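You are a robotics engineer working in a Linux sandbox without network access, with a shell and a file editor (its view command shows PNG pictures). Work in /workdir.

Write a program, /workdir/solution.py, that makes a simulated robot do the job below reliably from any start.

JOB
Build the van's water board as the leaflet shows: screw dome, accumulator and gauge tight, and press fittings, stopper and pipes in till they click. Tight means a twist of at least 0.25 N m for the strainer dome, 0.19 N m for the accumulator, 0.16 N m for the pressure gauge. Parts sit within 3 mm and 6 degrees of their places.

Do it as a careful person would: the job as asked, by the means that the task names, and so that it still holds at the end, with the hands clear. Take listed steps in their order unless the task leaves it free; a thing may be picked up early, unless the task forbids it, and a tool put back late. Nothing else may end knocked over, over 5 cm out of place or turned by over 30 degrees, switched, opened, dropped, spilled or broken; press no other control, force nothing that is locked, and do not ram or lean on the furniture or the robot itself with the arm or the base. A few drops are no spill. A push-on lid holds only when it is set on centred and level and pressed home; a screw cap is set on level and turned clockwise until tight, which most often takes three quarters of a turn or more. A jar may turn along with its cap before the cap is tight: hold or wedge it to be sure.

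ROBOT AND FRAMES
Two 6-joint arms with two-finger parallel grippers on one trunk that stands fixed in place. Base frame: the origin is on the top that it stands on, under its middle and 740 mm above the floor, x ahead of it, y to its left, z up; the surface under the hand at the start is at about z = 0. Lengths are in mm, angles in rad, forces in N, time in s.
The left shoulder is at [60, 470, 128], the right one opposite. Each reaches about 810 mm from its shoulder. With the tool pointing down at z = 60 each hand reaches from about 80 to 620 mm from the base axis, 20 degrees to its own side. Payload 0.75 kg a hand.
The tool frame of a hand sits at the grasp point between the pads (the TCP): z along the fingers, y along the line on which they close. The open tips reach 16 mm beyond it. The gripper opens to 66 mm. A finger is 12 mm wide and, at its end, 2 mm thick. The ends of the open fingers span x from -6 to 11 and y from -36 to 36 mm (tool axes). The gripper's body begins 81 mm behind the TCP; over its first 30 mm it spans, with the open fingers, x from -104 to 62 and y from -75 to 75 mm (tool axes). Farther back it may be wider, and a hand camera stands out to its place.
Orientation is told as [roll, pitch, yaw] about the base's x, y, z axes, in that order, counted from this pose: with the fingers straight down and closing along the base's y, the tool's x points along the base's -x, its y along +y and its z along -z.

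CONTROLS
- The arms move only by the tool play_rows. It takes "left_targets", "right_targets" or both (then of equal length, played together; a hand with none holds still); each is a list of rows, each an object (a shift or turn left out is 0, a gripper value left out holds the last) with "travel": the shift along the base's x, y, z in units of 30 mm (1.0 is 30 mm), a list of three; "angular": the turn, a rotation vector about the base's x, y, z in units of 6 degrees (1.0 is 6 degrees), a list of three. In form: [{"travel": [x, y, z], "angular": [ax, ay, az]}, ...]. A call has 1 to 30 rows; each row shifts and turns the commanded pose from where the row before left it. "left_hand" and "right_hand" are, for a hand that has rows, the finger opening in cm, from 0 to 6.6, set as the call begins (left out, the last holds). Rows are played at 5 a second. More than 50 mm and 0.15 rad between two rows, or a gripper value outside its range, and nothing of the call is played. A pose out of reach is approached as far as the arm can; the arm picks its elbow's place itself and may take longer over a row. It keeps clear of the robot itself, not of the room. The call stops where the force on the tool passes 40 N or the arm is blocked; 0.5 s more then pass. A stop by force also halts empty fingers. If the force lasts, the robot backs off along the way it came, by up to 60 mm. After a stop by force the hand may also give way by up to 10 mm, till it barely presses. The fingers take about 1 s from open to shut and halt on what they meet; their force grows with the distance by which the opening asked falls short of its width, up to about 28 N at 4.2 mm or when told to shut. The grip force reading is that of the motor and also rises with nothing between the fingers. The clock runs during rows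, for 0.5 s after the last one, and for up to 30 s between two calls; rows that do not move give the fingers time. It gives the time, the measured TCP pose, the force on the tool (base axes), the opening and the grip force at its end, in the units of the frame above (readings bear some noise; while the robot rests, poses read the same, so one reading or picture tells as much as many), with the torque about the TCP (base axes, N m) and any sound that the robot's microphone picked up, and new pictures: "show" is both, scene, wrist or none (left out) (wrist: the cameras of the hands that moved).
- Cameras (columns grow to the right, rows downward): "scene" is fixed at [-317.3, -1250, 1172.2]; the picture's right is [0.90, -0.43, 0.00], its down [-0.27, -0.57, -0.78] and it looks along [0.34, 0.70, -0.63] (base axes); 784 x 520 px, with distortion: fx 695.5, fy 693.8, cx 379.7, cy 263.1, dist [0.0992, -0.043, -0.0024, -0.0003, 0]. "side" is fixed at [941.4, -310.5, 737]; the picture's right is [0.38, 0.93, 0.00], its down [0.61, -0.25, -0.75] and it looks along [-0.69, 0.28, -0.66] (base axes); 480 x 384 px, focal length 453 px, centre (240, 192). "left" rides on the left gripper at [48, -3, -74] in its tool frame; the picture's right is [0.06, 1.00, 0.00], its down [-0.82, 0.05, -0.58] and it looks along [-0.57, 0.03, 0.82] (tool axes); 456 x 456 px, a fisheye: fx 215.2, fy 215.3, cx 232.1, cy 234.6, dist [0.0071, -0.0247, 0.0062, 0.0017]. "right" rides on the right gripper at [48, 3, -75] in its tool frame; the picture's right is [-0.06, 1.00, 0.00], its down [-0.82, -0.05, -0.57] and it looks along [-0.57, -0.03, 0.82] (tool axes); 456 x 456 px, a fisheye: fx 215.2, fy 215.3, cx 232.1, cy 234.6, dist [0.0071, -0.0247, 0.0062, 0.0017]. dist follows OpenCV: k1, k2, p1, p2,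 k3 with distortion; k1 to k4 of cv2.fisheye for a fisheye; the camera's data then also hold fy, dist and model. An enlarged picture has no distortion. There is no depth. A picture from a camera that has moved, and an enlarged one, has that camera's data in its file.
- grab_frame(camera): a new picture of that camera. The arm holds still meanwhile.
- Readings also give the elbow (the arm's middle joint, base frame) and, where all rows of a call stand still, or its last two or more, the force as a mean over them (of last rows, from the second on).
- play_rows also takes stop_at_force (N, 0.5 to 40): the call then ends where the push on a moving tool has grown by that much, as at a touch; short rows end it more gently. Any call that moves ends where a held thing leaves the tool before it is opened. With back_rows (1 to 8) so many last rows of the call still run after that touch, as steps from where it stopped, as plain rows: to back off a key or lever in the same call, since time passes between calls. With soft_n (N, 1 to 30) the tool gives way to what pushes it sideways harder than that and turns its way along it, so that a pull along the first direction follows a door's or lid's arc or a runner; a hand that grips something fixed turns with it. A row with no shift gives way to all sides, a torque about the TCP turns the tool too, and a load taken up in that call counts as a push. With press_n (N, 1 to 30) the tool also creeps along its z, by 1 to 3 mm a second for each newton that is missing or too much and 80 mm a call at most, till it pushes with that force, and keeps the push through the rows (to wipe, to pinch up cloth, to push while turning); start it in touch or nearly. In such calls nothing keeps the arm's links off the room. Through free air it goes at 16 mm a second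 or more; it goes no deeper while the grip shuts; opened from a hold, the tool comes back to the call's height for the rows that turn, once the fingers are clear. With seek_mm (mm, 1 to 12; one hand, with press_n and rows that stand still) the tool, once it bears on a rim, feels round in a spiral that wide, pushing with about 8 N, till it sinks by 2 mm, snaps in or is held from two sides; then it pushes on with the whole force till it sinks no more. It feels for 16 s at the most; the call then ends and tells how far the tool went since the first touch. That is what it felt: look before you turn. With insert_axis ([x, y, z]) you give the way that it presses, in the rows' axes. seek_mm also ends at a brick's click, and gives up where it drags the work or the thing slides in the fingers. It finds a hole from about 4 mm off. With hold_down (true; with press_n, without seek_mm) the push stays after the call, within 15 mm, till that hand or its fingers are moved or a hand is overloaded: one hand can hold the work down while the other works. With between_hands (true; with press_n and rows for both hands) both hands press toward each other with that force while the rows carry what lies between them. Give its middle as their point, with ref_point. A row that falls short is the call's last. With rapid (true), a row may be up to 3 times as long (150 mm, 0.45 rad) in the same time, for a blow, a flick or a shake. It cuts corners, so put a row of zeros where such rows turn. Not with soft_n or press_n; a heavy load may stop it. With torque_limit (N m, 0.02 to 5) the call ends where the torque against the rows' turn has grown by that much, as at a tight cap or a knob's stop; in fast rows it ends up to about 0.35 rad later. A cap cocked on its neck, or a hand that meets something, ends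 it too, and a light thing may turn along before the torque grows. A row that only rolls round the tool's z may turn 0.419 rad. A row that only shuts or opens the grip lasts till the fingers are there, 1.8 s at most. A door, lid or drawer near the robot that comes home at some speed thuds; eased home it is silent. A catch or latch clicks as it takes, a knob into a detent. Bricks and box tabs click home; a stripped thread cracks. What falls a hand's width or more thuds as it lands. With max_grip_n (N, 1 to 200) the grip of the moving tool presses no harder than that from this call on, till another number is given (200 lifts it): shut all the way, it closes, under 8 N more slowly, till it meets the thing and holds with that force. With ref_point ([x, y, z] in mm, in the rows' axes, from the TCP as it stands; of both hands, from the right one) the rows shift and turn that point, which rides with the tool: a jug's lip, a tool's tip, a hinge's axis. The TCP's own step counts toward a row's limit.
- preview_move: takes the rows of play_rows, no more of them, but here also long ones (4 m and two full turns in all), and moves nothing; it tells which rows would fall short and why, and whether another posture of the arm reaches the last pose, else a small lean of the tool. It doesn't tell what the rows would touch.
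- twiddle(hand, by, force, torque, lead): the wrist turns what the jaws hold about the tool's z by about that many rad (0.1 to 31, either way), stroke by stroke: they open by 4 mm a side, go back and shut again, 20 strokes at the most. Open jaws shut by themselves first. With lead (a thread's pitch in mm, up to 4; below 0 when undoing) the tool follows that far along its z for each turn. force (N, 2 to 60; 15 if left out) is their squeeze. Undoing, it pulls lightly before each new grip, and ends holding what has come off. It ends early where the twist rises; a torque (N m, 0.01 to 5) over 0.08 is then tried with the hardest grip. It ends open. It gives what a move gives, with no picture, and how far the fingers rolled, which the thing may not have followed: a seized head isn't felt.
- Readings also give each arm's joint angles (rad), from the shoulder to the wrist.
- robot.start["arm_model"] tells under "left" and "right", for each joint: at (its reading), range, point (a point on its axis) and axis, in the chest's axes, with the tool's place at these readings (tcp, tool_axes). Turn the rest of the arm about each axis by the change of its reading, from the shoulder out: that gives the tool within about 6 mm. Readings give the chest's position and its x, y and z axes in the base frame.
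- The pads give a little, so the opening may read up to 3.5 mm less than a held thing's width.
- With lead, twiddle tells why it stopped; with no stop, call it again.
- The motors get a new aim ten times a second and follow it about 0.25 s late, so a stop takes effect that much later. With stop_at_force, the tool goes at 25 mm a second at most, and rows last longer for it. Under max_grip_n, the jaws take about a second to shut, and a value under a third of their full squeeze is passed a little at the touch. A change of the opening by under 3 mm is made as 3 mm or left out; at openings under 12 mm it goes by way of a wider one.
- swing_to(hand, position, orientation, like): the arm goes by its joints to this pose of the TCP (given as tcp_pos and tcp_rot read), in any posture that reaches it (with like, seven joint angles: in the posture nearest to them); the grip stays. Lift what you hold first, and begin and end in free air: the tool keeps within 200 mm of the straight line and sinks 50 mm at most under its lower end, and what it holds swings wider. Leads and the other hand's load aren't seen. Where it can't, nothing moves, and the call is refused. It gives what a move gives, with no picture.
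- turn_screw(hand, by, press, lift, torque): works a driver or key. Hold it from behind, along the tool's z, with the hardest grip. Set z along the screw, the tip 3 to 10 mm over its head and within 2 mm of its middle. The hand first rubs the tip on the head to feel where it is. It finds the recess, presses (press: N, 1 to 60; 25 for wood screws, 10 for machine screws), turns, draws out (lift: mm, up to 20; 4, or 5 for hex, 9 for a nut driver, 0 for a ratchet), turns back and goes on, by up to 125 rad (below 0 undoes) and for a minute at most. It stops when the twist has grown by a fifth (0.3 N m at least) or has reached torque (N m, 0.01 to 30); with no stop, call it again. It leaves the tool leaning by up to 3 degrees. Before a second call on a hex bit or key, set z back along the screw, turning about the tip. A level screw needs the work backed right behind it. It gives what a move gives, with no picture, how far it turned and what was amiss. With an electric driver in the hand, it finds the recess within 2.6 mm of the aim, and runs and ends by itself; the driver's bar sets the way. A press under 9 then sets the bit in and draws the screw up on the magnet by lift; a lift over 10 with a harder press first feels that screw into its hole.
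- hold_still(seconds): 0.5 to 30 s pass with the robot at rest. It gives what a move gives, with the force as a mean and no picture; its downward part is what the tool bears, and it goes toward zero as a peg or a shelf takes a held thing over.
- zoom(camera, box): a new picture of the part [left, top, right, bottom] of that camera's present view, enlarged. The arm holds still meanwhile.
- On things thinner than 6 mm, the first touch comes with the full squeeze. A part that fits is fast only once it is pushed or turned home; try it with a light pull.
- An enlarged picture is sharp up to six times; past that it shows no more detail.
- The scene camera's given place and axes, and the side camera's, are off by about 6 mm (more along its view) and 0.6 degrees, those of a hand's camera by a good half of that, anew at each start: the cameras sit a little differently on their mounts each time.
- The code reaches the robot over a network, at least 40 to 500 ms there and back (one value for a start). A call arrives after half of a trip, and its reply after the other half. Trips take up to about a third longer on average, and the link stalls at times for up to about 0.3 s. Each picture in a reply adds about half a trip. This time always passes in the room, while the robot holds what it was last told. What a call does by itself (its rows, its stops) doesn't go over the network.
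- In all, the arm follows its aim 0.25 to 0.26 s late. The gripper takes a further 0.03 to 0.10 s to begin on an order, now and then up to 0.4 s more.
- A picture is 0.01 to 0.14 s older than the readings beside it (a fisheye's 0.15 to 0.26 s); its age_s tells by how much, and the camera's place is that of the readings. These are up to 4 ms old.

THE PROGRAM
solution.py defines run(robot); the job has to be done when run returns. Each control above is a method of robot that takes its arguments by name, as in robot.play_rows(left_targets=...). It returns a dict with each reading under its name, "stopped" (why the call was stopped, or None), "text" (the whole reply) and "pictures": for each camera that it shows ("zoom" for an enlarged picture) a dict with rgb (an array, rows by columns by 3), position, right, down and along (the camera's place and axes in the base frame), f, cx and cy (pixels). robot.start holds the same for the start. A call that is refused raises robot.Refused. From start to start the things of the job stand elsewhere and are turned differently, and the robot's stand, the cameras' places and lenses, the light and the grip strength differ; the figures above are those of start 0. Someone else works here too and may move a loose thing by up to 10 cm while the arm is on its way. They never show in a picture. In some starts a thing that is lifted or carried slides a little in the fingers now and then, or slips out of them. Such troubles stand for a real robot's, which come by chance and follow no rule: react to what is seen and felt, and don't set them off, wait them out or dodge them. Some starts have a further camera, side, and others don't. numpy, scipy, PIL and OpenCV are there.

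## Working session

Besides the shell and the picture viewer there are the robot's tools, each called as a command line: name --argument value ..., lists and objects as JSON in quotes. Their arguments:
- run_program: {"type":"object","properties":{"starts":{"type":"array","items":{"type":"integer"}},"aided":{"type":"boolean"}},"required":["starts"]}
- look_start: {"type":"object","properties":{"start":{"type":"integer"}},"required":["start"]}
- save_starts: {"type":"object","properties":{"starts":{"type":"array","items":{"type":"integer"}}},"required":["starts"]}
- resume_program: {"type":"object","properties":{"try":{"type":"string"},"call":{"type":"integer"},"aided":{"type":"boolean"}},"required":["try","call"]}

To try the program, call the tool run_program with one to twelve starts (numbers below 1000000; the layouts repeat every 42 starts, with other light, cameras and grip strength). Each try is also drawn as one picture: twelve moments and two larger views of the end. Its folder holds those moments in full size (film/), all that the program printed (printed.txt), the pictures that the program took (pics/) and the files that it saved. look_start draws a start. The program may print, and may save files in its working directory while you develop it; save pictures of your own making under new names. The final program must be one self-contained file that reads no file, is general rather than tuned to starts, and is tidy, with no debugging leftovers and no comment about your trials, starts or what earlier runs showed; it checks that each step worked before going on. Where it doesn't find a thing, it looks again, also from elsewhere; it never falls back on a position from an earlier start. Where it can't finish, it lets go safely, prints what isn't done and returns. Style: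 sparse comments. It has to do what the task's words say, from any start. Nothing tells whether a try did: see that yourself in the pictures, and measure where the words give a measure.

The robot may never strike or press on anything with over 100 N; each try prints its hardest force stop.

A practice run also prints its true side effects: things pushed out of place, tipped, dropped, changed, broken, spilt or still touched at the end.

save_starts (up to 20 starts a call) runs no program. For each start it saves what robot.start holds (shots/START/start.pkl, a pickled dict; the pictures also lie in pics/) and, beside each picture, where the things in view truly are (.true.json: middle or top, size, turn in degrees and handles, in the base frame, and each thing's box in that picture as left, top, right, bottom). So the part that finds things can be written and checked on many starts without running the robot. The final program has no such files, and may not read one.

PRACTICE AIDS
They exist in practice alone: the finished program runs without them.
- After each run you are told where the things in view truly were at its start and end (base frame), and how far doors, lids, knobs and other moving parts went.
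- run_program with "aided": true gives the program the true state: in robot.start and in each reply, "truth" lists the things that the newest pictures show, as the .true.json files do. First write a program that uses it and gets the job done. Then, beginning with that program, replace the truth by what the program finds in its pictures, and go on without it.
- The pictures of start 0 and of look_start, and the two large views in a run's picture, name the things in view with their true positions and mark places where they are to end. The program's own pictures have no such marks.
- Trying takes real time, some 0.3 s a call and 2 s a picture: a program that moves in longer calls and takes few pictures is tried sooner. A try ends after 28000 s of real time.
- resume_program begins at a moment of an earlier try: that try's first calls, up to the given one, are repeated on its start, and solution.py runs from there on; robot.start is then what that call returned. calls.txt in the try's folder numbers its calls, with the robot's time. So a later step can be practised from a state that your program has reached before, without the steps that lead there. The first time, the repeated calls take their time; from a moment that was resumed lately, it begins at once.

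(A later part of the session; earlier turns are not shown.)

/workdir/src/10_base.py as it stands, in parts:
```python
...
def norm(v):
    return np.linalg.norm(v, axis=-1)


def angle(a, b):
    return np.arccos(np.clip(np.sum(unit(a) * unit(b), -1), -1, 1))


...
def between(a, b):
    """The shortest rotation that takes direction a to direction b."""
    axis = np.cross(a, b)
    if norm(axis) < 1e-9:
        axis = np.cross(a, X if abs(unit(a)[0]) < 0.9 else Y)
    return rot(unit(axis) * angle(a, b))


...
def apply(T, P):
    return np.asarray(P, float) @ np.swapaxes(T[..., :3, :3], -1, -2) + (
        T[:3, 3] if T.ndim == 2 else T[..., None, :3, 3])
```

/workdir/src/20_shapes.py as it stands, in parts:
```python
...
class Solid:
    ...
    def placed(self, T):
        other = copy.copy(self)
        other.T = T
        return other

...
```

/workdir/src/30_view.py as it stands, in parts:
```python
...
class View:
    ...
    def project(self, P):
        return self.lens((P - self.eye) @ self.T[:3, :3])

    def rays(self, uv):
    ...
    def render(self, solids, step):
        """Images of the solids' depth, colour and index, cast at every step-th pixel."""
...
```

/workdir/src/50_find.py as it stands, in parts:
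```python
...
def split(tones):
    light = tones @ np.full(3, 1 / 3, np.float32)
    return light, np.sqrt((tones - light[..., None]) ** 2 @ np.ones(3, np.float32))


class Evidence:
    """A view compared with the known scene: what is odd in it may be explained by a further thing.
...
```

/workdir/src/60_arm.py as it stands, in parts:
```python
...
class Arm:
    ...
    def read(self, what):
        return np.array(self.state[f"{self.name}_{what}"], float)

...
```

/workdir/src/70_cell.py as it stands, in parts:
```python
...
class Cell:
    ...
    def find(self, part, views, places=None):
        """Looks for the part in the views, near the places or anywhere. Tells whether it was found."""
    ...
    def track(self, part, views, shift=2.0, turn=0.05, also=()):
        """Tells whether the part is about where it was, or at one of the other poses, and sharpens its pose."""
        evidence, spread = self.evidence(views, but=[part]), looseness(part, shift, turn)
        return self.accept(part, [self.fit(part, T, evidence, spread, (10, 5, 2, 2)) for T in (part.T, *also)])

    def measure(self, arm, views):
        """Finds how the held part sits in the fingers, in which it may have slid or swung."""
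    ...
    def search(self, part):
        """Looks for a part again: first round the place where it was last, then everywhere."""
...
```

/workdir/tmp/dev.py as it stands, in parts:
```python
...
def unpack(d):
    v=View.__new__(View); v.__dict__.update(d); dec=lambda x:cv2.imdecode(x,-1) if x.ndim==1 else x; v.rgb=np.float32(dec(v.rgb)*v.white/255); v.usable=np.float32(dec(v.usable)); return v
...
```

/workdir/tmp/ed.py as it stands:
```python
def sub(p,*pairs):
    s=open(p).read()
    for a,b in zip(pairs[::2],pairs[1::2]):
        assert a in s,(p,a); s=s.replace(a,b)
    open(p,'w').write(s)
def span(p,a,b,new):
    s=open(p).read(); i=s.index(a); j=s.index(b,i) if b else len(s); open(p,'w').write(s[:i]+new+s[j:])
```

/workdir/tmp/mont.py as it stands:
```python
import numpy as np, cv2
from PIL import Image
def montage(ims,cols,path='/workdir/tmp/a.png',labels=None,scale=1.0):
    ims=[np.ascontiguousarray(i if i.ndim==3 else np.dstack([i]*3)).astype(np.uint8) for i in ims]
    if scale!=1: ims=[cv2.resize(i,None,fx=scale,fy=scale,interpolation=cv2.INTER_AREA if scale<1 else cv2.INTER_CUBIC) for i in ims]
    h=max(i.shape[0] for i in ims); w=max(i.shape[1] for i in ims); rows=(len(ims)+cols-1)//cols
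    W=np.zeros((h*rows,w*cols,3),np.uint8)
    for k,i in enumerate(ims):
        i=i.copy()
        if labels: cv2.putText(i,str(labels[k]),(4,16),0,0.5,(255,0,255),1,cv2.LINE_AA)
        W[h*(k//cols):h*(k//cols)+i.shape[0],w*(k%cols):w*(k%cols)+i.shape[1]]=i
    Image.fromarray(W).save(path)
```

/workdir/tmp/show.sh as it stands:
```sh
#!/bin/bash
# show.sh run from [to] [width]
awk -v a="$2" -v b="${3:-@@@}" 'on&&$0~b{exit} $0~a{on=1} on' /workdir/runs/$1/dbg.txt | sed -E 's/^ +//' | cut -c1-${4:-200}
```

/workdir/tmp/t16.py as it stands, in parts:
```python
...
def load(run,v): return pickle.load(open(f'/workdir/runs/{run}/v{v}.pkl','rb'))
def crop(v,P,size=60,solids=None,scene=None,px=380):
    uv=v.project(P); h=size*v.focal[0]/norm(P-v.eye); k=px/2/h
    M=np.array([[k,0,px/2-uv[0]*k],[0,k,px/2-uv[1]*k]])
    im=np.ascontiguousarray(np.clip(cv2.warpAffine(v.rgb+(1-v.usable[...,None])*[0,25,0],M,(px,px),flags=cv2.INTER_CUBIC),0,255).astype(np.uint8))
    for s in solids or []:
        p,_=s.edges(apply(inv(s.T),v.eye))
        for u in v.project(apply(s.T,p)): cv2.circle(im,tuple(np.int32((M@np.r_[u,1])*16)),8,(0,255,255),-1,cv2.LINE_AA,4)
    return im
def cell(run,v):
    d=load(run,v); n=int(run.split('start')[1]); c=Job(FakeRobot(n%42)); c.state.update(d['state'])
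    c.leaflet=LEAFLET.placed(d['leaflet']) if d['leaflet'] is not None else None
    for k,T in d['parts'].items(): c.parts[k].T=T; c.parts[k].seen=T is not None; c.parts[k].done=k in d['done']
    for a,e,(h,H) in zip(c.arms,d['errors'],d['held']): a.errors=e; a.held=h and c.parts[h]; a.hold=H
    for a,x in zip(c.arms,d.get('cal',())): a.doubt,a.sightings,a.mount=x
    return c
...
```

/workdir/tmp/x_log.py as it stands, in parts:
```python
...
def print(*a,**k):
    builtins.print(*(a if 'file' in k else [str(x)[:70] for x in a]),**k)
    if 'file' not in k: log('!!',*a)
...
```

View /workdir/tmp/a.png

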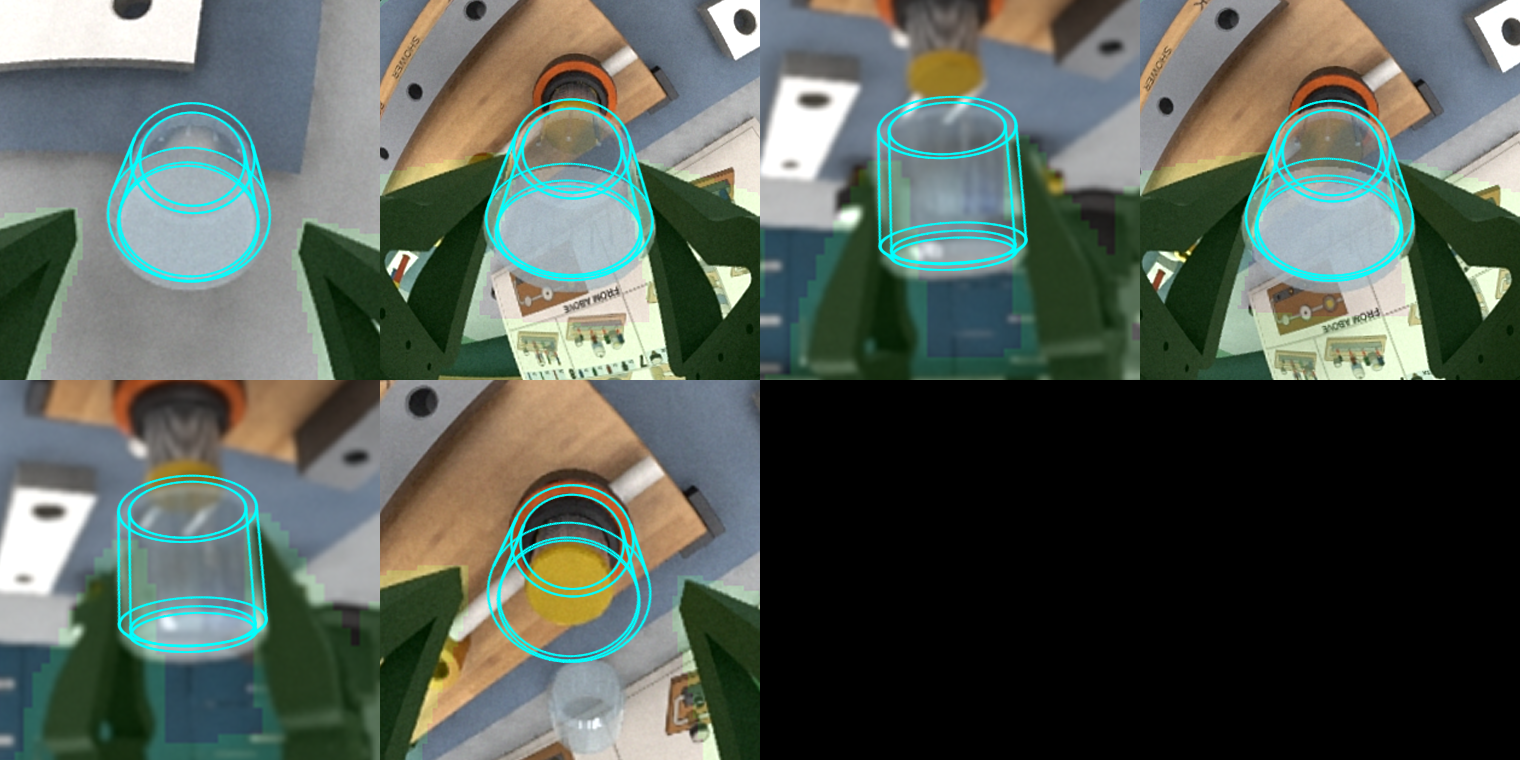

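```bash
cd /workdir/tmp; cat dev.py; cat > t18.py <<'E'
from t16 import *
import glob,re
for r in sorted(glob.glob('/workdir/runs/02[12]_start*')):
    run=os.path.basename(r); txt=open(r+'/dbg.txt').read()
    m=re.search(r'HOVER dome.*?hold \[(\d+), (\d+)\].*?hold \[(\d+), (\d+)\]',txt,re.S)
    if not m: continue
    a,b,c,d=map(int,m.groups()); n=int(run.split('start')[1])%42
    y0=-70 if n in(12,31) else 30 if n in (17,20,33,36) else -20
    out=[]
    for v in (a-1,a,c):
        D=load(run,v); t=[t for t in D['truth'] or [] if 'dome' in t['name']]
        if not t: out.append(None); continue
        t=t[0]; T=D['parts']['dome']; e=apply(T,Z*24.65)-(np.array(t['centre'])-Y*y0)
        out.append((e@D['tool'][:3,:3]).round(1))
    print(run,*out,np.degrees(angle(load(run,a-1)['parts']['dome'][:3,2],Z)).round())
print(t)
E
python t18.py
```

```text
import os; os.environ['OMP_NUM_THREADS']='1'; os.environ['OPENBLAS_NUM_THREADS']='1'
import sys,pickle,time,glob; sys.path[:0]=['/workdir/tmp']
for _f in sorted(glob.glob('/workdir/src/[0-9]*.py')): exec(compile(open(_f).read(),_f,'exec'))
from mont import montage
cv2.setNumThreads(1)
np.set_printoptions(linewidth=200,suppress=True,precision=2)
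def unpack(d):
    v=View.__new__(View); v.__dict__.update(d); dec=lambda x:cv2.imdecode(x,-1) if x.ndim==1 else x; v.rgb=np.float32(dec(v.rgb)*v.white/255); v.usable=np.float32(dec(v.usable)); return v
class FakeRobot:
    class Refused(Exception): pass
    def __init__(s,n): s.start=pickle.load(open(f'/workdir/shots/{n}/start.pkl','rb'))
def outline(view,solids,scene=None,scale=1,mask=True,im=None):
    if im is None:
        im=np.clip(view.rgb+(1-view.usable[...,None])*[0,30,0]*mask,0,255).astype(np.uint8)
        im=cv2.resize(im,None,fx=scale,fy=scale,interpolation=cv2.INTER_CUBIC)
    if not solids: return im
    e=Edges(view,solids,scene or SCENERY+solids,2,spacing=3,contrast=10)
    for (u,v),er,w in zip(view.project(e.points),e.error(),e.weight):
        c=(255,0,0) if w<=0 else (0,255,0) if abs(er)<.8 else (255,0,255)
        cv2.circle(im,(int(((u+.5)*scale-.5)*16),int(((v+.5)*scale-.5)*16)),10,c,-1,cv2.LINE_AA,4)
    return im
021_start0 [225.8  50.8  14.6] [ -0.4  -2.4 -90.9] [  0.6  -0.9 -74.8] 1.0
021_start11 [264.3 106.5  -2.6] [ -0.2  -1.2 -94.4] [ -4.3   0.6 -71.5] 4.0
021_start12 [247.1 133.8  24.7] [ 15.9  -1.7 -91.8] [ 17.8  -0.2 -72.2] 9.0
021_start16 [-329.2   22.8  -46.6] [-16.9   1.  -90.7] [  4.8   1.9 -75.3] 22.0
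021_start29 [ 137.2 -139.5    5.7] [ -0.    1.9 -91.8] [ -5.5  -0.5 -73.1] 5.0
021_start32 [ 151.6 -104.2   34.8] [ 18.1  -1.5 -92.2] [  7.    1.  -74.7] 6.0
021_start33 [ 86.2 209.8  28.1] [ -1.4  -1.6 -95.4] [  1.4   2.8 -74.9] 4.0
021_start39 [206.6 238.6   5.4] [ -1.5  -0.  -93.6] [  9.7   0.3 -74.2] 4.0
021_start5 [317.2  53.4  73.3] [ 14.   -3.1 -89.7] [ 13.8  -0.  -74.4] 2.0
022_start1 [279.   68.9  53.1] [ 18.1  -0.5 -90.6] [ 12.6  -1.  -75.3] 2.0
022_start13 [309.7 -65.6  33.4] [  1.1  -0.6 -92.5] [  2.8  -0.6 -74.4] 3.0
022_start17 [130.1 292.4  58.9] [ 16.2   1.7 -90.9] [ 13.3   0.9 -74.5] 5.0
022_start19 [171.7  35.7   6.7] [  0.2   0.2 -92.3] [ 12.3  -0.2 -74.8] 3.0
022_start2 [-319.8   39.1  -66.4] [-14.7   1.2 -94. ] [-15.5   2.6 -75.1] 26.0
022_start22 [-190.6  -99.3    4.8] [ -0.5   1.  -92.4] [  2.   -0.5 -76.4] 4.0
022_start28 [-301.    15.7    2.3] [ -1.1   2.2 -91.5] [  1.1  -0.3 -90.2] 3.0
022_start31 [168.3  77.9  31.6] [ 16.9  -1.7 -92.6] [ 16.    0.3 -73. ] 5.0
022_start39 [-292.4  115.9    2.1] [ -2.8  -0.7 -94.4] [  3.4  -0.1 -73.1] 3.0
022_start4 [-106.2 -267.8   10.7] [  1.1  -0.9 -92.6] [  6.3  -1.5 -74.7] 4.0
022_start7 [  44.3 -238.4   10.6] [-18.2   1.4 -92.1] [-10.7   0.2 -72.6] 3.0
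022_start8 [ 299.1 -114.8   -5.9] [ -2.9  -2.1 -92.5] [  0.7   0.6 -76.7] 5.0
{'name': 'dome seal', 'centre': [382.0, 87.0, 51.0], 'size': [54.0, 54.0, 4.0], 'yaw': 113.0, 'tilt': 0, 'foot_top_z': [49.0, 53.0]}
```

```bash
cd /workdir/tmp; sed -i "s/if 'dome' in t\['name'\]/if 'r dome' in t['name']/; s/out.append((e@D\['tool'\]\[:3,:3\]).round(1))/out+=[(e@D['tool'][:3,:3]).round(1),t['tilt']]/" t18.py; python t18.py
```

```text
021_start0 [-0.3 -0.1 -0.3] 0 [-0.7  0.2 -1.9] 3 [-0.4  0.2  0.2] 3 1.0
021_start11 [-1.9 -0.   0.8] 0 [-0.1  0.7  0.6] 2 [0.9 0.3 4.3] 2 4.0
021_start12 [ 2.5 -1.4  2.4] 15 [-0.1  0.   0.8] 4 [-1.2  0.4 -1.7] 2 9.0
021_start16 [2.1 1.1 2.2] 18 [ 1.3 -0.1  3.6] 4 [-0.   0.7 -0.4] 11 22.0
021_start29 [-2.4  0.5  0.3] 0 [-2.3 -0.3  1.2] 6 [0.  0.7 4.7] 0 5.0
021_start32 [-2.3 -1.4  1.4] 0 [-1.7  0.2 -0.2] 4 [ 1.4  0.2 -1.9] 2 6.0
021_start33 [1.7 1.  0.4] 0 [ 0.3  0.1 -0.4] 3 [ 0.9  0.3 -2.9] 1 4.0
021_start39 [-1.7 -0.1  1.4] 0 [-1.1  0.3  0.4] 5 [ 0.7  0.6 -1.8] 14 4.0
021_start5 [-0.  -0.5  0.5] 0 [ 0.7 -0.1  0.3] 1 [ 0.3  0.2 -2.6] 1 2.0
022_start1 [-1.1 -0.5  0.7] 0 [ 0.9  0.3 -0.3] 1 [ 0.1 -0.2 -1.3] 0 2.0
022_start13 [1.6 0.1 0.4] 0 [ 1.8  0.1 -0.5] 3 [0.  0.6 1.6] 1 3.0
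022_start17 [-0.7  2.2 -0.5] 0 [ 0.3  0.6 -0.2] 3 [-0.2  0.3 -1.7] 2 5.0
022_start19 [-1.4 -0.4  0.3] 0 [-1.3  0.  -3.4] 5 [  4.5  -0.3 -14.3] 14 3.0
022_start2 [2.5 1.4 2. ] 20 [2.7 0.1 0.4] 4 [ 2.1 -0.8  1.9] 5 26.0
022_start22 [ 1.8 -0.2  1.1] 0 [ 2.2 -0.1  2.6] 5 [0.6 0.9 4.6] 3 4.0
022_start28 [ 1.5 -0.   0.4] 0 [ 1.9 -0.1 -0.5] 2 [-0.7 -0.2 -1.2] 2 3.0
022_start31 [-2.2  0.2 -0.1] 0 [-0.2 -0.6 -0.2] 2 [-0.3 -0.4 -1.8] 3 5.0
022_start39 [ 1.4 -0.   0.9] 0 [1.9 0.  2.5] 5 [-0.1  0.4  2.8] 2 3.0
022_start4 [1.9 0.2 0.4] 0 [ 1.4 -0.2  0.4] 4 [-0.5 -0.1  0. ] 0 4.0
022_start7 [ 0.9  0.3 -0. ] 0 [ 0.6 -0.4  0.1] 1 [ 0.5 -0.2 -2.5] 0 3.0
022_start8 [-2.2  0.1  2.3] 0 [-2.9  0.1  1.5] 5 [-2.1 -1.3  2.3] 4 5.0
{'name': 'strainer dome', 'centre': [386.0, 87.0, 130.0], 'size': [52.0, 52.0, 50.0], 'yaw': 90.0, 'tilt': 4, 'foot_top_z': [103.0, 157.0]}
```

```bash
cd /workdir/tmp; cat > t19.py <<'E'
from t16 import *
import glob,re
def domeviews():
  for r in sorted(glob.glob('/workdir/runs/02[12]_start*')):
    run=os.path.basename(r); txt=open(r+'/dbg.txt').read()
    m=re.search(r'HOVER dome.*?hold \[(\d+), (\d+)\].*?hold \[(\d+), (\d+)\]',txt,re.S)
    if not m: continue
    a,b,c,d=map(int,m.groups()); n=int(run.split('start')[1])%42
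    y0=-70 if n in(12,31) else 30 if n in (17,20,33,36) else -20
    yield run,y0,(a-1,a,b,c,d)
def truth(D,y0):
    t=[t for t in D['truth'] or [] if 'r dome' in t['name']]
    return (np.array(t[0]['centre'])-Y*y0,t[0]['tilt'],t[0]['yaw']) if t else None
if __name__=='__main__':
  ims=[]
  for run,y0,vs in domeviews():
    if run not in('022_start1','022_start7','021_start5'): continue
    for v in (vs[0],vs[4]):
        D=load(run,v); c,tilt,yaw=truth(D,y0); p=kit()[-1]; p.T=at(c-Z*25); V=unpack(D['view'])
        ims+= [crop(V,c,45,[],px=380),crop(V,c,45,[p],px=380)]
  montage(ims,4)
E
python t19.py
```

```text
(no output)
```

View /workdir/tmp/a.png

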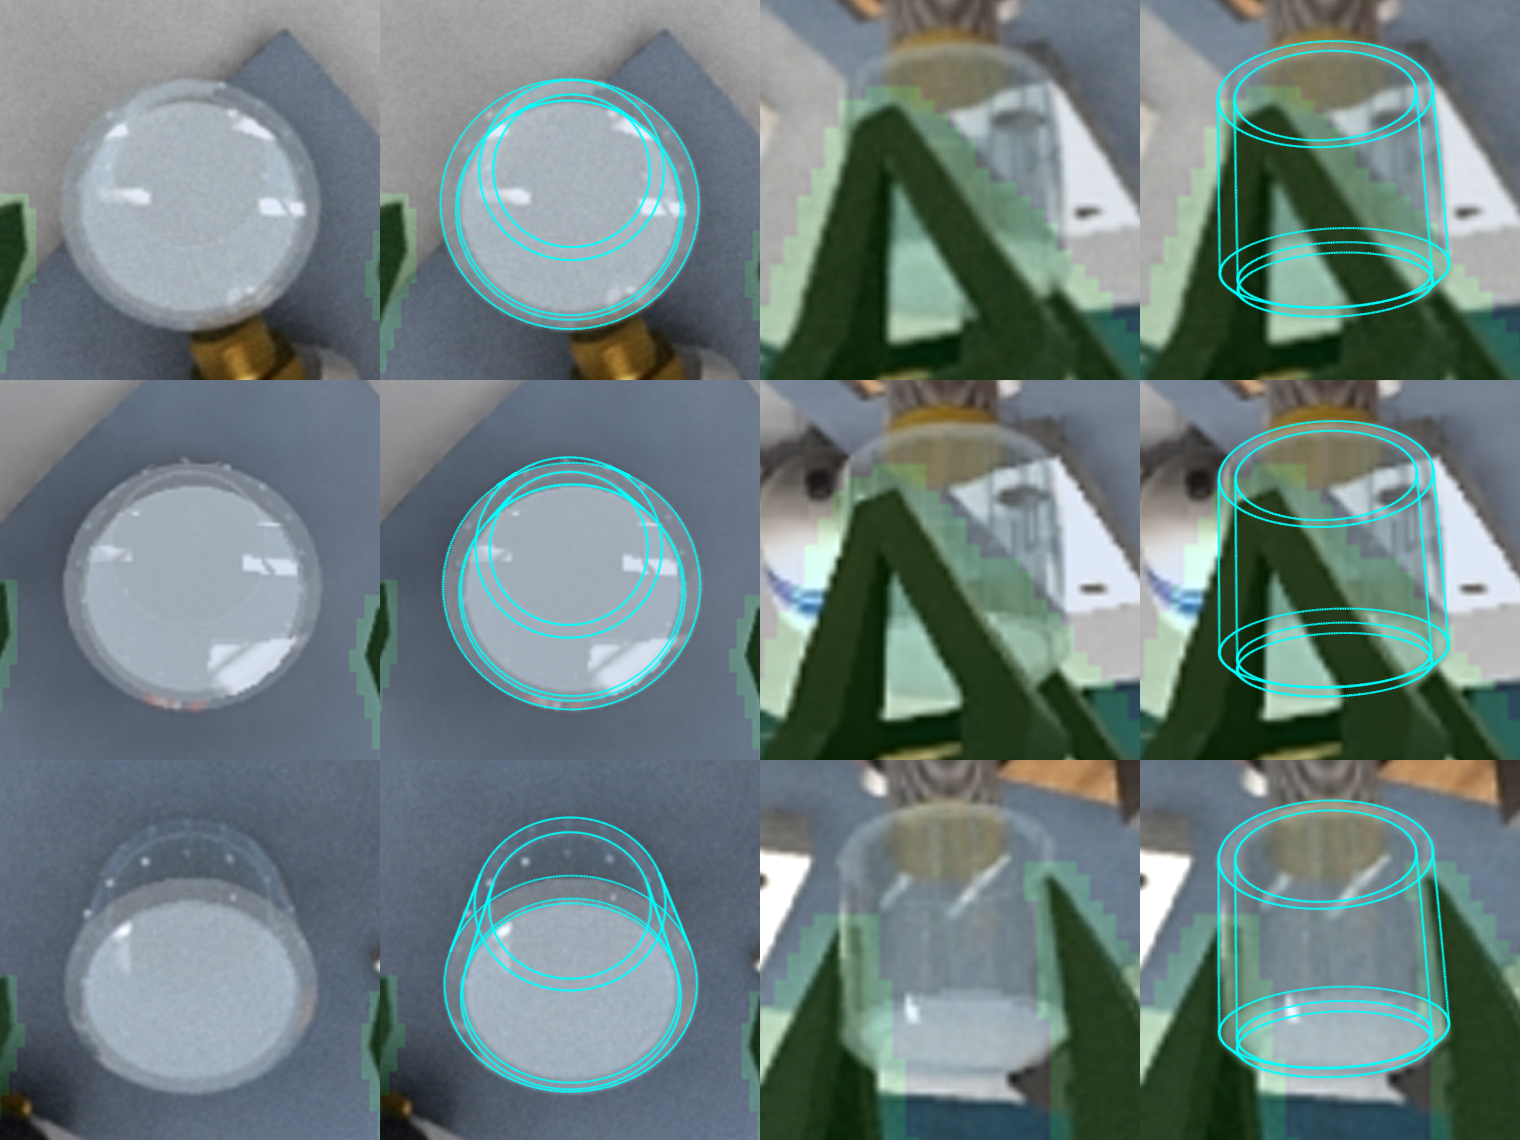

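```bash
cd /workdir; cat solution.py | head -40; cat runs/028_start60/printed.txt | head -30; cat > solution.py <<'E'
import numpy as np
def run(robot):
    def say(tag):
        r=robot.grab_frame(camera="right")
        print(tag,[(t['centre'],t['tilt'],t['yaw']) for t in r.get('truth',[]) if 'r dome' in t['name']])
    say('start')
    robot.play_rows(left_targets=[{"travel":[0,0,0.15]},{}]); say('lift')
    robot.play_rows(left_targets=[{"travel":[0.1,-0.15,0]},{}]); say('shift')
    robot.play_rows(left_targets=[{"travel":[0,0,-0.1]},{"travel":[0,0,-0.1]},{}]); say('down')
    robot.play_rows(left_targets=[{}],left_hand=5.5); say('open55')
    robot.play_rows(left_targets=[{},{}],left_hand=6.6); say('open66')
E
```

```text
def run(robot):
    def tr(tag):
        r=robot.grab_frame(camera='left'); print(tag,[(t['centre'],t.get('yaw')) for t in r['truth'] if t['name']=='strainer dome'])
    tr('a')
    r=robot.play_rows(left_targets=[{'travel':[0,0,0],'angular':[0,0,0]}]*2,left_hand=6.6,max_grip_n=200); print([l for l in r['text'].split('\n') if 'heard' in l]); tr('open')
    for i in range(4):
        r=robot.play_rows(left_targets=[{'travel':[0,0,.35],'angular':[0,0,0]}]); print([l for l in r['text'].split('\n') if 'heard' in l]); tr('up')
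a [([380.0, 91.0, 86.0], -121.0)]
[]
open [([485.0, -4.0, 32.0], 44.0)]
[]
up [([484.0, -6.0, 31.0], 41.0)]
[]
up [([484.0, -6.0, 31.0], 41.0)]
[]
up [([484.0, -6.0, 31.0], 41.0)]
[]
up [([484.0, -6.0, 31.0], 41.0)]
```

resume_program --try "025_start60" --call 108 --aided true

```text
start 60: the program ran to its end; ended at 245 s after 11 calls; force stops 0; side effects: none; picture: runs/029_start60/film.png
truly, at the start (base frame, mm): dome seal middle [325.0, 230.0, 19.0], turned -90.0 degrees; strainer screen middle [198.0, 201.0, 31.0], turned -64.0 degrees; strainer dome middle [483.0, 364.0, 31.0], turned -74.0 degrees; accumulator middle [255.0, 312.0, 36.0], turned -64.0 degrees; pressure gauge middle [345.0, 372.0, 32.0], turned -78.0 degrees; check fitting middle [465.0, -383.0, 21.0], turned -16.0 degrees; pipe tail middle [380.0, -320.0, 49.0], turned -90.0 degrees; check fitting middle [192.0, -363.0, 21.0], turned 173.0 degrees; pipe tail middle [380.0, -390.0, 49.0], turned -90.0 degrees; check fitting middle [377.0, -455.0, 20.0], turned -126.0 degrees; pipe tail middle [380.0, -250.0, 49.0], turned -90.0 degrees; port stopper middle [545.0, -232.0, 11.0], turned 30.0 degrees; manifold plate middle [340.0, -20.0, 36.0], turned -90.0 degrees; water kit board middle [330.0, -20.0, 15.0], turned -90.0 degrees; water board leaflet middle [607.0, 1.0, 133.0], turned -90.0 degrees
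truly, at the end (base frame, mm): dome seal middle [382.0, 88.0, 51.0], turned 106.0 degrees; strainer screen middle [382.0, 88.0, 73.0], turned 35.0 degrees; strainer dome middle [382.0, 88.0, 84.0], turned -122.0 degrees; accumulator middle [255.0, 312.0, 36.0], turned -64.0 degrees; pressure gauge middle [345.0, 372.0, 32.0], turned -78.0 degrees; check fitting middle [465.0, -383.0, 21.0], turned -15.0 degrees; pipe tail middle [380.0, -320.0, 49.0], turned -90.0 degrees; check fitting middle [192.0, -363.0, 21.0], turned 173.0 degrees; pipe tail middle [380.0, -390.0, 49.0], turned -90.0 degrees; check fitting middle [377.0, -455.0, 19.0], turned -126.0 degrees; pipe tail middle [380.0, -250.0, 49.0], turned -90.0 degrees; port stopper middle [545.0, -232.0, 11.0], turned 30.0 degrees; manifold plate middle [340.0, -20.0, 36.0], turned -90.0 degrees; water kit board middle [330.0, -20.0, 15.0], turned -90.0 degrees; water board leaflet middle [607.0, 1.0, 133.0], turned -90.0 degrees; wire spool middle [870.0, 10.0, 193.0], turned 90.0 degrees
start [([380.0, 91.0, 86.0], 2, -121.0)]
lift [([379.0, 92.0, 86.0], 2, -121.0)]
shift [([381.0, 89.0, 91.0], 2, -121.0)]
down [([383.0, 87.0, 89.0], 3, -121.0)]
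open55 [([382.0, 88.0, 84.0], 0, -122.0)]
open66 [([382.0, 88.0, 84.0], 0, -122.0)]
```

```bash
cd /workdir; cat > solution.py <<'E'
import numpy as np
def run(robot):
    def say(tag):
        r=robot.grab_frame(camera="right")
        print(tag,[(t['centre'],t['tilt'],t['yaw']) for t in r.get('truth',[]) if 'r dome' in t['name']])
    r=robot.play_rows(left_targets=[{},{}],left_hand=5.6,max_grip_n=200); say('open56')
    robot.play_rows(left_targets=[{},{}],left_hand=6.6); say('open66')
    robot.play_rows(left_targets=[{"travel":[0,0,0.5]},{}]); say('lift')
E
```

```text
(no output)
```

resume_program --try "025_start60" --call 108 --aided true

```text
start 60: the program ran to its end; ended at 241 s after 6 calls; force stops 0; side effects: none; picture: runs/030_start60/film.png
truly, at the start (base frame, mm): dome seal middle [325.0, 230.0, 19.0], turned -90.0 degrees; strainer screen middle [198.0, 201.0, 31.0], turned -64.0 degrees; strainer dome middle [483.0, 364.0, 31.0], turned -74.0 degrees; accumulator middle [255.0, 312.0, 36.0], turned -64.0 degrees; pressure gauge middle [345.0, 372.0, 32.0], turned -78.0 degrees; check fitting middle [465.0, -383.0, 21.0], turned -16.0 degrees; pipe tail middle [380.0, -320.0, 49.0], turned -90.0 degrees; check fitting middle [192.0, -363.0, 21.0], turned 173.0 degrees; pipe tail middle [380.0, -390.0, 49.0], turned -90.0 degrees; check fitting middle [377.0, -455.0, 20.0], turned -126.0 degrees; pipe tail middle [380.0, -250.0, 49.0], turned -90.0 degrees; port stopper middle [545.0, -232.0, 11.0], turned 30.0 degrees; manifold plate middle [340.0, -20.0, 36.0], turned -90.0 degrees; water kit board middle [330.0, -20.0, 15.0], turned -90.0 degrees; water board leaflet middle [607.0, 1.0, 133.0], turned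 -90.0 degrees
truly, at the end (base frame, mm): dome seal middle [382.0, 88.0, 51.0], turned 106.0 degrees; strainer screen middle [382.0, 88.0, 73.0], turned 38.0 degrees; strainer dome middle [484.0, -44.0, 32.0], turned -68.0 degrees; accumulator middle [255.0, 312.0, 36.0], turned -64.0 degrees; pressure gauge middle [345.0, 372.0, 32.0], turned -78.0 degrees; check fitting middle [465.0, -383.0, 21.0], turned -15.0 degrees; pipe tail middle [380.0, -320.0, 49.0], turned -90.0 degrees; check fitting middle [192.0, -363.0, 21.0], turned 173.0 degrees; pipe tail middle [380.0, -390.0, 49.0], turned -90.0 degrees; check fitting middle [377.0, -455.0, 19.0], turned -126.0 degrees; pipe tail middle [380.0, -250.0, 49.0], turned -90.0 degrees; port stopper middle [545.0, -232.0, 11.0], turned 30.0 degrees; manifold plate middle [340.0, -20.0, 36.0], turned -90.0 degrees; water kit board middle [330.0, -20.0, 15.0], turned -90.0 degrees; water board leaflet middle [607.0, 1.0, 133.0], turned -90.0 degrees; wire spool middle [870.0, 10.0, 193.0], turned 90.0 degrees
open56 [([484.0, -44.0, 32.0], 75, -68.0)]
open66 [([484.0, -44.0, 32.0], 75, -68.0)]
lift [([484.0, -44.0, 32.0], 75, -68.0)]
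```

```bash
cd /workdir/tmp; cat > t20.py <<'E'
from t19 import *
import collections
def layers(self,eye,rays):
    nr, nz = self.normals.T
    level = nr * self.r[:-1] + nz * self.z[:-1] - nz * eye[2]
    rise = rays[:, 2:] * nz
    a = nr ** 2 * (rays[:, :2] ** 2).sum(1)[:, None] - rise ** 2
    b = nr ** 2 * (rays[:, :2] @ eye[:2])[:, None] + level * rise
    c = nr ** 2 * (eye[:2] @ eye[:2]) - level ** 2
    root = np.where(nr == 0, 0, b * b - a * c)
    a = np.where(np.abs(a) < 1e-12, 1e-12, a)
    length = np.hypot(np.diff(self.r), np.diff(self.z)); out=[]
    for sign in (1, -1):
        t = (sign * np.sqrt(np.maximum(root, 0)) - b) / a
        dr = np.hypot(eye[0] + t * rays[:, :1], eye[1] + t * rays[:, 1:2]) - self.r[:-1]
        dz = eye[2] + t * rays[:, 2:] - self.z[:-1]
        along = dz * nr - dr * nz
        hit = (root >= 0) & (t > 0) & (along >= 0) & (along <= length) & (np.abs(dr * nr + dz * nz) < 1e-3)&((nr!=0)|(sign>0))
        out.append(np.where(hit,t,np.inf))
    return np.concatenate(out,1)
data=collections.defaultdict(list)
for run,y0,vs in domeviews():
    for v in list(range(3,15))+list(vs):
        D=load(run,v); t=truth(D,y0)
        if not t or t[1]>2: continue
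        p=kit()[-1]; p.T=at(t[0]-Z*25); V=unpack(D['view'])
        if norm(V.eye-t[0])>330: continue
        P=load(run,vs[0] if v>15 else 15)['parts']; others=[q.placed(P[q.name]) for q in kit()[:-1] if P[q.name] is not None]
        veils=others+[LEAFLET.placed(load(run,vs[0])['leaflet'])]
        E=Evidence(V,SCENERY,veils+[p]); 
        depth,colour,owner=V.render(SCENERY+veils,2)
        seen=np.exp(E.seen[...,:3])-25
        flat=cv2.morphologyEx(colour,cv2.MORPH_GRADIENT,np.ones((7,7))).max(-1)<10
        ok=(owner>=0)&(owner<len(SCENERY))&(V.usable>0)&flat
        uv=np.argwhere(ok)[:,::-1]; uv=uv[norm(uv-V.project(t[0]))<60*215/norm(V.eye-t[0])]
        if len(uv)<50: continue
        L=layers(p,V.eye-p.T[:3,3],V.rays(uv)); o=np.argsort(L,1)
        names=np.array(list('cimwbt'*2))
        keys=np.array([''.join(names[oo[np.isfinite(l[oo])]]) for oo,l in zip(o,L)]); own=owner[uv[:,1],uv[:,0]]
        for w in set(own):
            m0=(keys=='')&(own==w)
            if m0.sum()<30: continue
            bg=np.median(seen[uv[m0,1],uv[m0,0]],0)
            for k in set(keys)-{''}:
                m=(keys==k)&(own==w)
                if m.sum()>25: data[k].append(np.r_[bg,np.median(seen[uv[m,1],uv[m,0]],0)])
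for k,d in sorted(data.items(),key=lambda x:-len(x[1])):
    d=np.array(d)
    if len(d)<5: continue
    A=np.c_[d[:,:3].ravel(),np.tile(np.eye(3),(len(d),1))]; x=np.linalg.lstsq(A,d[:,3:].ravel(),rcond=None)[0]
    mat=d[:,2]-d[:,0]>20; 
    print(k,len(d),'through %.2f'%x[0],'adds',x[1:].round(),'sd',(A@x-d[:,3:].ravel()).std().round(1),'mat',np.median(d[mat],0).round() if mat.any() else '','else',np.median(d[~mat],0).round() if (~mat).any() else '')
E
time python t20.py
```

```text
tciw 122 through -0.06 adds [187. 199. 209.] sd 18.0 mat [104. 117. 134. 176. 191. 202.] else [167. 161. 161. 176. 187. 192.]
bw 113 through 0.34 adds [ 98. 105. 110.] sd 9.8 mat [104. 116. 134. 131. 143. 155.] else [169. 160. 159. 155. 159. 162.]
wm 105 through 0.86 adds [16. 20. 22.] sd 19.2 mat [105. 117. 135. 100. 114. 128.] else [169. 154. 153. 156. 162. 159.]
tc 96 through 0.10 adds [175. 184. 192.] sd 19.2 mat [104. 117. 134. 181. 191. 202.] else [183. 153. 113. 184. 191. 198.]
tcim 89 through 0.03 adds [183. 195. 204.] sd 17.8 mat [104. 116. 134. 183. 196. 208.] else [176. 155. 135. 186. 199. 204.]
wi 87 through 0.55 adds [43. 49. 52.] sd 14.7 mat [105. 117. 135.  98. 112. 124.] else [168. 154. 153. 136. 141. 135.]
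bi 84 through 0.41 adds [89. 94. 97.] sd 11.3 mat [103. 116. 134. 130. 139. 148.] else [183. 150. 109. 164. 170. 163.]
tw 76 through 0.18 adds [135. 143. 150.] sd 13.4 mat [103. 116. 134. 149. 161. 172.] else [167. 166. 165. 162. 169. 175.]
bm 48 through 0.58 adds [71. 80. 85.] sd 14.8 mat [102. 116. 133. 130. 140. 150.] else [187. 148. 107. 176. 179. 180.]
ww 48 through 0.44 adds [70. 75. 79.] sd 15.0 mat [108. 123. 141. 113. 127. 140.] else [183. 152. 131. 151. 155. 150.]
bc 29 through 0.48 adds [106. 115. 119.] sd 15.8 mat [101. 114. 132. 152. 163. 173.] else [187. 146. 105. 200. 203. 198.]
biim 23 through 0.33 adds [114. 127. 133.] sd 10.4 mat [101. 114. 131. 143. 155. 165.] else [187. 146. 105. 177. 181. 178.]
wiiw 20 through 0.10 adds [103. 116. 123.] sd 8.5 mat [111. 125. 143. 115. 127. 137.] else [177. 173. 174. 117. 133. 141.]
biiw 16 through 0.26 adds [116. 128. 134.] sd 13.7 mat [107. 121. 139. 138. 152. 162.] else [180. 170. 171. 167. 174. 174.]
wiim 14 through 0.43 adds [68. 76. 79.] sd 17.9 mat [110. 124. 142. 117. 131. 140.] else [188. 146. 104. 145. 145. 142.]
bciw 8 through -0.08 adds [187. 202. 210.] sd 11.1 mat [108. 122. 139. 187. 202. 210.] else [173. 170. 171. 174. 186. 192.]
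bcim 6 through 0.13 adds [167. 180. 183.] sd 10.9 mat [107. 121. 138. 185. 201. 209.] else [184. 144. 104. 189. 197. 197.]
real	0m38.196s
user	0m36.073s
sys	0m0.444s
```

```bash
cd /workdir; tmp/show.sh 025_start60 'CHECK dome' @@ 150 | grep -v '^#' | head -36; cd tmp; cat > t21.py <<'E'
from t19 import *
from multiprocessing import Pool
exec(os.environ.get('PATCH',''))
def one(a):
    run,y0,vs=a; out=[]; V=lambda v:unpack(load(run,v)['view'])
    def err(v,ok=True):
        t=truth(load(run,v),y0); return [*((apply(p.T,Z*25)-t[0])),np.degrees(angle(p.axis,Z))-t[1]] if ok else [np.nan]*4
    c=cell(run,15); p=c.parts['dome']; F=[]; f0=c.fit; c.fit=lambda *a:F.append(f0(*a)) or F[-1]
    def q(): b=max(F); F.clear(); return [b.share,b.support]
    ok=c.find(p,[V(v) for v in range(3,15)]); out+=[err(14,ok)+q()]; T=p.T
    c=cell(run,vs[0]); p=c.parts['dome']; f0=c.fit; c.fit=lambda *a:F.append(f0(*a)) or F[-1]
    if norm(p.centre-apply(T,p.middle))<8: p.T=T
    ok=c.track(p,[V(vs[0])],[2,2,.7],[.02,.02,.06]); out+=[err(vs[0],ok)+q()]
    c=cell(run,vs[2]); p=c.parts['dome']; arm=[a for a in c.arms if a.held][0]; f0=c.fit; c.fit=lambda *a:F.append(f0(*a)) or F[-1]
    with contextlib.suppress(Trouble): c.measure(arm,[V(vs[1]),V(vs[2])])
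    out+=[err(vs[2])+q()]; H=arm.hold
    c=cell(run,vs[4]); p=c.parts['dome']; arm=[a for a in c.arms if a.held][0]; arm.hold=H; p.T=arm.T@H; f0=c.fit; c.fit=lambda *a:F.append(f0(*a)) or F[-1]
    with contextlib.suppress(Trouble): c.measure(arm,[V(vs[3]),V(vs[4])])
    out+=[err(vs[4])+q()]
    v=vs[4]+2; c=cell(run,v); p=c.parts['dome']; f0=c.fit; c.fit=lambda *a:F.append(f0(*a)) or F[-1]; s=SEATS['dome']
    ok=c.track(p,[V(v-1),V(v)],also=[s.at(s.home),s.at(s.loose)]); out+=[err(v,ok)+q()]
    return np.array(out)
jobs=[a for a in domeviews() if a[0]!='022_start28']
R=np.array(Pool(2).map(one,jobs))
if os.environ.get('V'):
    for a,r in zip(jobs,R): print(a[0],r[int(os.environ['V'])].round(2))
for k,n in enumerate(('find','pick','hold1','hold2','check')):
    r=R[:,k]; print(n,'miss',np.isnan(r[:,0]).sum(),'mean',np.nanmean(r[:,:4],0).round(1),'rms',np.sqrt(np.nanmean(r[:,:4]**2,0)).round(1),'max',np.nanmax(abs(r[:,:4]),0).round(1),'share',np.percentile(r[:,4],[0,20,50]),'sup',np.percentile(r[:,5],[0,20,50]))
E
time python t21.py
```

```text
CHECK dome
look37 l .89 [.29 .00 .03]
look38 r .85 [.05 .02 -.05]
UNSEEN dome [-2.8 .21 -2.5] [-3.4 .25 -2.5]
SEARCH dome
look39 l .94 [.16 -.17 .06]
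look40 l .89 [.22 .06 -.07]
look41 l .94 [-.20 .11 .11]
look42 l .88 [-.07 .11 -.02]
look43 l .88 [.09 -.12 -.06]
look44 l .90 [-.30 -.03 .24]
look45 r .86 [.46 -1.2 .23]
look46 r .81 [-.23 .22 .01]
look47 r .69 [-.60 -.50 -.18]
look48 r .91 [-.02 -.36 .37]
look49 r .89 [-.33 .30 .01]
look50 r .86 [.03 .09 .02]
seen accumulator [255.7 331.9 37.2] [.93 .37 -.02] [122.5 .76 2.0] [116.7 .74 2.0]
seen blue fitting [464.3 -363.1 21.1] [.26 .97 -.01] [46.4 .76 1.7] [46.3 .76 1.7]
seen green fitting [191.8 -342.5 20.6] [-.10 -.99 .00] [49.0 .77 1.8] [48.0 .76 1.8]
seen red fitting [377.0 -434.8 19.5] [.14 -.94 -.31] [50.1 .78 1.8] [49.6 .77 1.8]
seen blue pipe [379.9 -300.0 49.3] [-.00 .01 1.0] [28.5 .90 1.1] [.00 .00 .68]
seen green pipe [379.8 -369.9 49.0] [.00 .00 1.0] [30.0 .86 1.2]
seen red pipe [379.9 -229.9 49.1] [-.00 .00 1.0] [32.1 .92 1.3]
seen gauge [344.8 391.8 32.3] [.00 .01 1.0] [72.7 .79 1.8] [70.8 .78 1.8]
seen stopper [543.8 -211.6 12.0] [.48 -.88 .04] [24.8 .89 1.4] [6.2 .47 1.3]
seen dome [485.3 30.3 30.3] [-.75 .61 .25] [3.6 .50 .74] [.42 .36 .42]
PICK dome left tilt 25.3 at 30.0 open 66.0 [503.7 15.2 24.0] [-.75 .61 .25]
look51 l .91 [-.15 -.06 .04]
UNSEEN dome [-2.3 .48 -.43]
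!! dome: it is not where it was
SEARCH dome
look52 l .90 [-.04 .20 -.02]
look53 l .78 [-.04 -.16 .07]
look54 l .92 [.09 .38 -.07]
seen dome [484.7 29.9 32.5] [-.75 .55 .36] moved [-.64 -.36 2.3] [3.1 .45 .63] [1.7 .35 .79]
find miss 0 mean [-0.3 -0.7 -0.2  3.5] rms [1.2 1.5 1.2 4.3] max [2.6 2.7 3.8 7.3] share [0.59 0.66 0.73] sup [0.91 1.21 1.34]
pick miss 0 mean [ 0.1 -0.6 -0.2  2.6] rms [0.9 1.3 1.3 3.3] max [2.5 3.  2.9 6.9] share [0.52 0.62 0.72] sup [1.42 2.58 3.07]
hold1 miss 0 mean [-0.2  0.4 -0.2 -0.9] rms [1.  0.9 2.8 1.6] max [2.4 2.1 5.4 3.2] share [0.36 0.44 0.51] sup [0.64 0.92 1.32]
hold2 miss 0 mean [-0.2  0.4 -1.2  0. ] rms [1.2 1.1 2.9 2.2] max [2.3 2.9 5.7 7. ] share [0.42 0.45 0.53] sup [0.92 1.07 1.35]
check miss 0 mean [0.2 0.2 0.  1. ] rms [0.6 0.5 1.  1.4] max [1.7 1.7 3.2 3.4] share [0.59 0.63 0.71] sup [0.61 1.22 1.68]
real	0m45.436s
user	1m18.399s
sys	0m2.064s
```

```bash
cd /workdir; cp -r src tmp/src_025; python - <<'E'
exec(open('tmp/ed.py').read())
sub('tmp/t21.py',"    out+=[err(vs[4])+q()]\n","""    out+=[err(vs[4])+q()]
    ax=np.array(re.search(r'PICK dome.*?seen dome \\[.*?\\] \\[(.*?)\\]',open(f'/workdir/runs/{run}/dbg.txt').read(),re.S).group(1).split(),float)
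    Tp=load(run,vs[0])['parts']['dome']; loc=(between(Tp[:3,2],ax)@Tp[:3,:3]).T@Z
    H0=[H for h,H in load(run,vs[1])['held'] if h][0]; ta=(arm.T@H0)[:3,:3]@loc; t=truth(load(run,vs[4]),y0)
    good=truth(load(run,vs[0]),y0)[1]==0 and abs(np.degrees(angle(ta,Z))-t[1])<2.5
    out+=[[*(p.T[:3,3]-(t[0]-25*ta)),np.degrees(angle(ta,p.axis)),0,0] if good else [np.nan]*4+[0,0]]
""","'hold2','check'","'hold2','tip','check'",
"if os.environ.get('V')","""def lying(g):
    run='025_start60'; V=lambda v:unpack(load(run,v)['view']); c=cell(run,g[-2]); p=c.parts['dome']; F=[]; f0=c.fit; c.fit=lambda *a:F.append(f0(*a)) or F[-1]
    s=''
    for f in (lambda:c.find(p,[V(v) for v in g[:-1]]),lambda:c.track(p,[V(g[-1])],[2,2,.7],[.02,.02,.06])):
        ok=f(); s+=f"{int(ok)} {(p.centre-[485,30,31]).round(1)} {p.axis} {np.array(max(F)[:3]) if F else ''} | "; F.clear()
    return s
G=[(*range(39,52),),(52,53,54,55),(56,57,58,59)]
print(*Pool(2).map(lying,G),sep='\\n')
if os.environ.get('V')""")
E
tmp/show.sh 025_start60 'look54' @@ 150 | grep -v '^#' | grep -E 'PICK|look|dome' | head -14 | cut -c1-30 | tr '\n' '|'; cd tmp; python t21.py; S=60 python t16.py 025_start60 dome 51 52 53 54
```

```text
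look54 l .92 [.09 .38 -.07]|seen dome [484.7 29.9 32.5] [-|PICK dome left tilt 22.7 at 33|look55 l .87 [.03 -.19 -.15]|UNSEEN dome [-.11 .38 -.04]|!! dome: it is not where it wa|SEARCH dome|look56 l .83 [-.06 .17 .08]|look57 l .92 [.27 .22 -.09]|look58 l .87 [-.02 -.25 .02]|UNSEEN dome [1.4 .31 .60] [1.1|look59 l .96 [.05 .04 -.01]|look60 l .87 [.12 -.02 -.02]|look61 l .93 [.26 .09 -.09]|1 [ 0.7  0.3 -1.2] [-0.74  0.61  0.27] [3.64 0.5  0.76] | 0 [ 0.7  0.3 -1.2] [-0.74  0.61  0.27] [-1.58  0.42 -0.39] | 
0 [ 0.3  0.3 -0.7] [-0.75  0.61  0.25] [2.35 0.34 0.84] | 0 [ 0.3  0.3 -0.7] [-0.75  0.61  0.25] [-2.02  0.62 -0.26] | 
1 [-0.1  0.6  1.8] [-0.77  0.41  0.49] [3.25 0.43 0.75] | 1 [-3.3  0.9  1.5] [-0.74  0.46  0.49] [1.19 0.46 0.59] | 
find miss 0 mean [-0.3 -0.7 -0.3  3.4] rms [1.2 1.6 1.2 4.3] max [2.6 2.7 3.8 7.3] share [0.58 0.66 0.74] sup [0.91 1.21 1.35]
pick miss 0 mean [ 0.2 -0.7 -0.3  3. ] rms [1.1 1.4 1.3 3.6] max [2.5 3.  2.9 6.9] share [0.56 0.63 0.72] sup [1.42 2.54 3.03]
hold1 miss 0 mean [-0.2  0.4 -0.2 -0.9] rms [1.  0.9 2.8 1.6] max [2.4 2.1 5.4 3.2] share [0.4  0.44 0.49] sup [0.64 0.87 1.28]
hold2 miss 0 mean [-0.2  0.4 -1.2  0. ] rms [1.2 1.1 2.9 2.2] max [2.3 2.9 5.7 7. ] share [0.4  0.45 0.53] sup [0.92 1.07 1.44]
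tip miss 4 mean [-0.7  1.  -0.9  2.2] rms [1.8 2.  2.6 3. ] max [4.3 5.6 4.4 6.5] share [0. 0. 0.] sup [0. 0. 0.]
check miss 0 mean [0.2 0.2 0.  1. ] rms [0.6 0.5 1.  1.4] max [1.7 1.7 3.2 3.4] share [0.59 0.63 0.71] sup [0.61 1.22 1.68]
```

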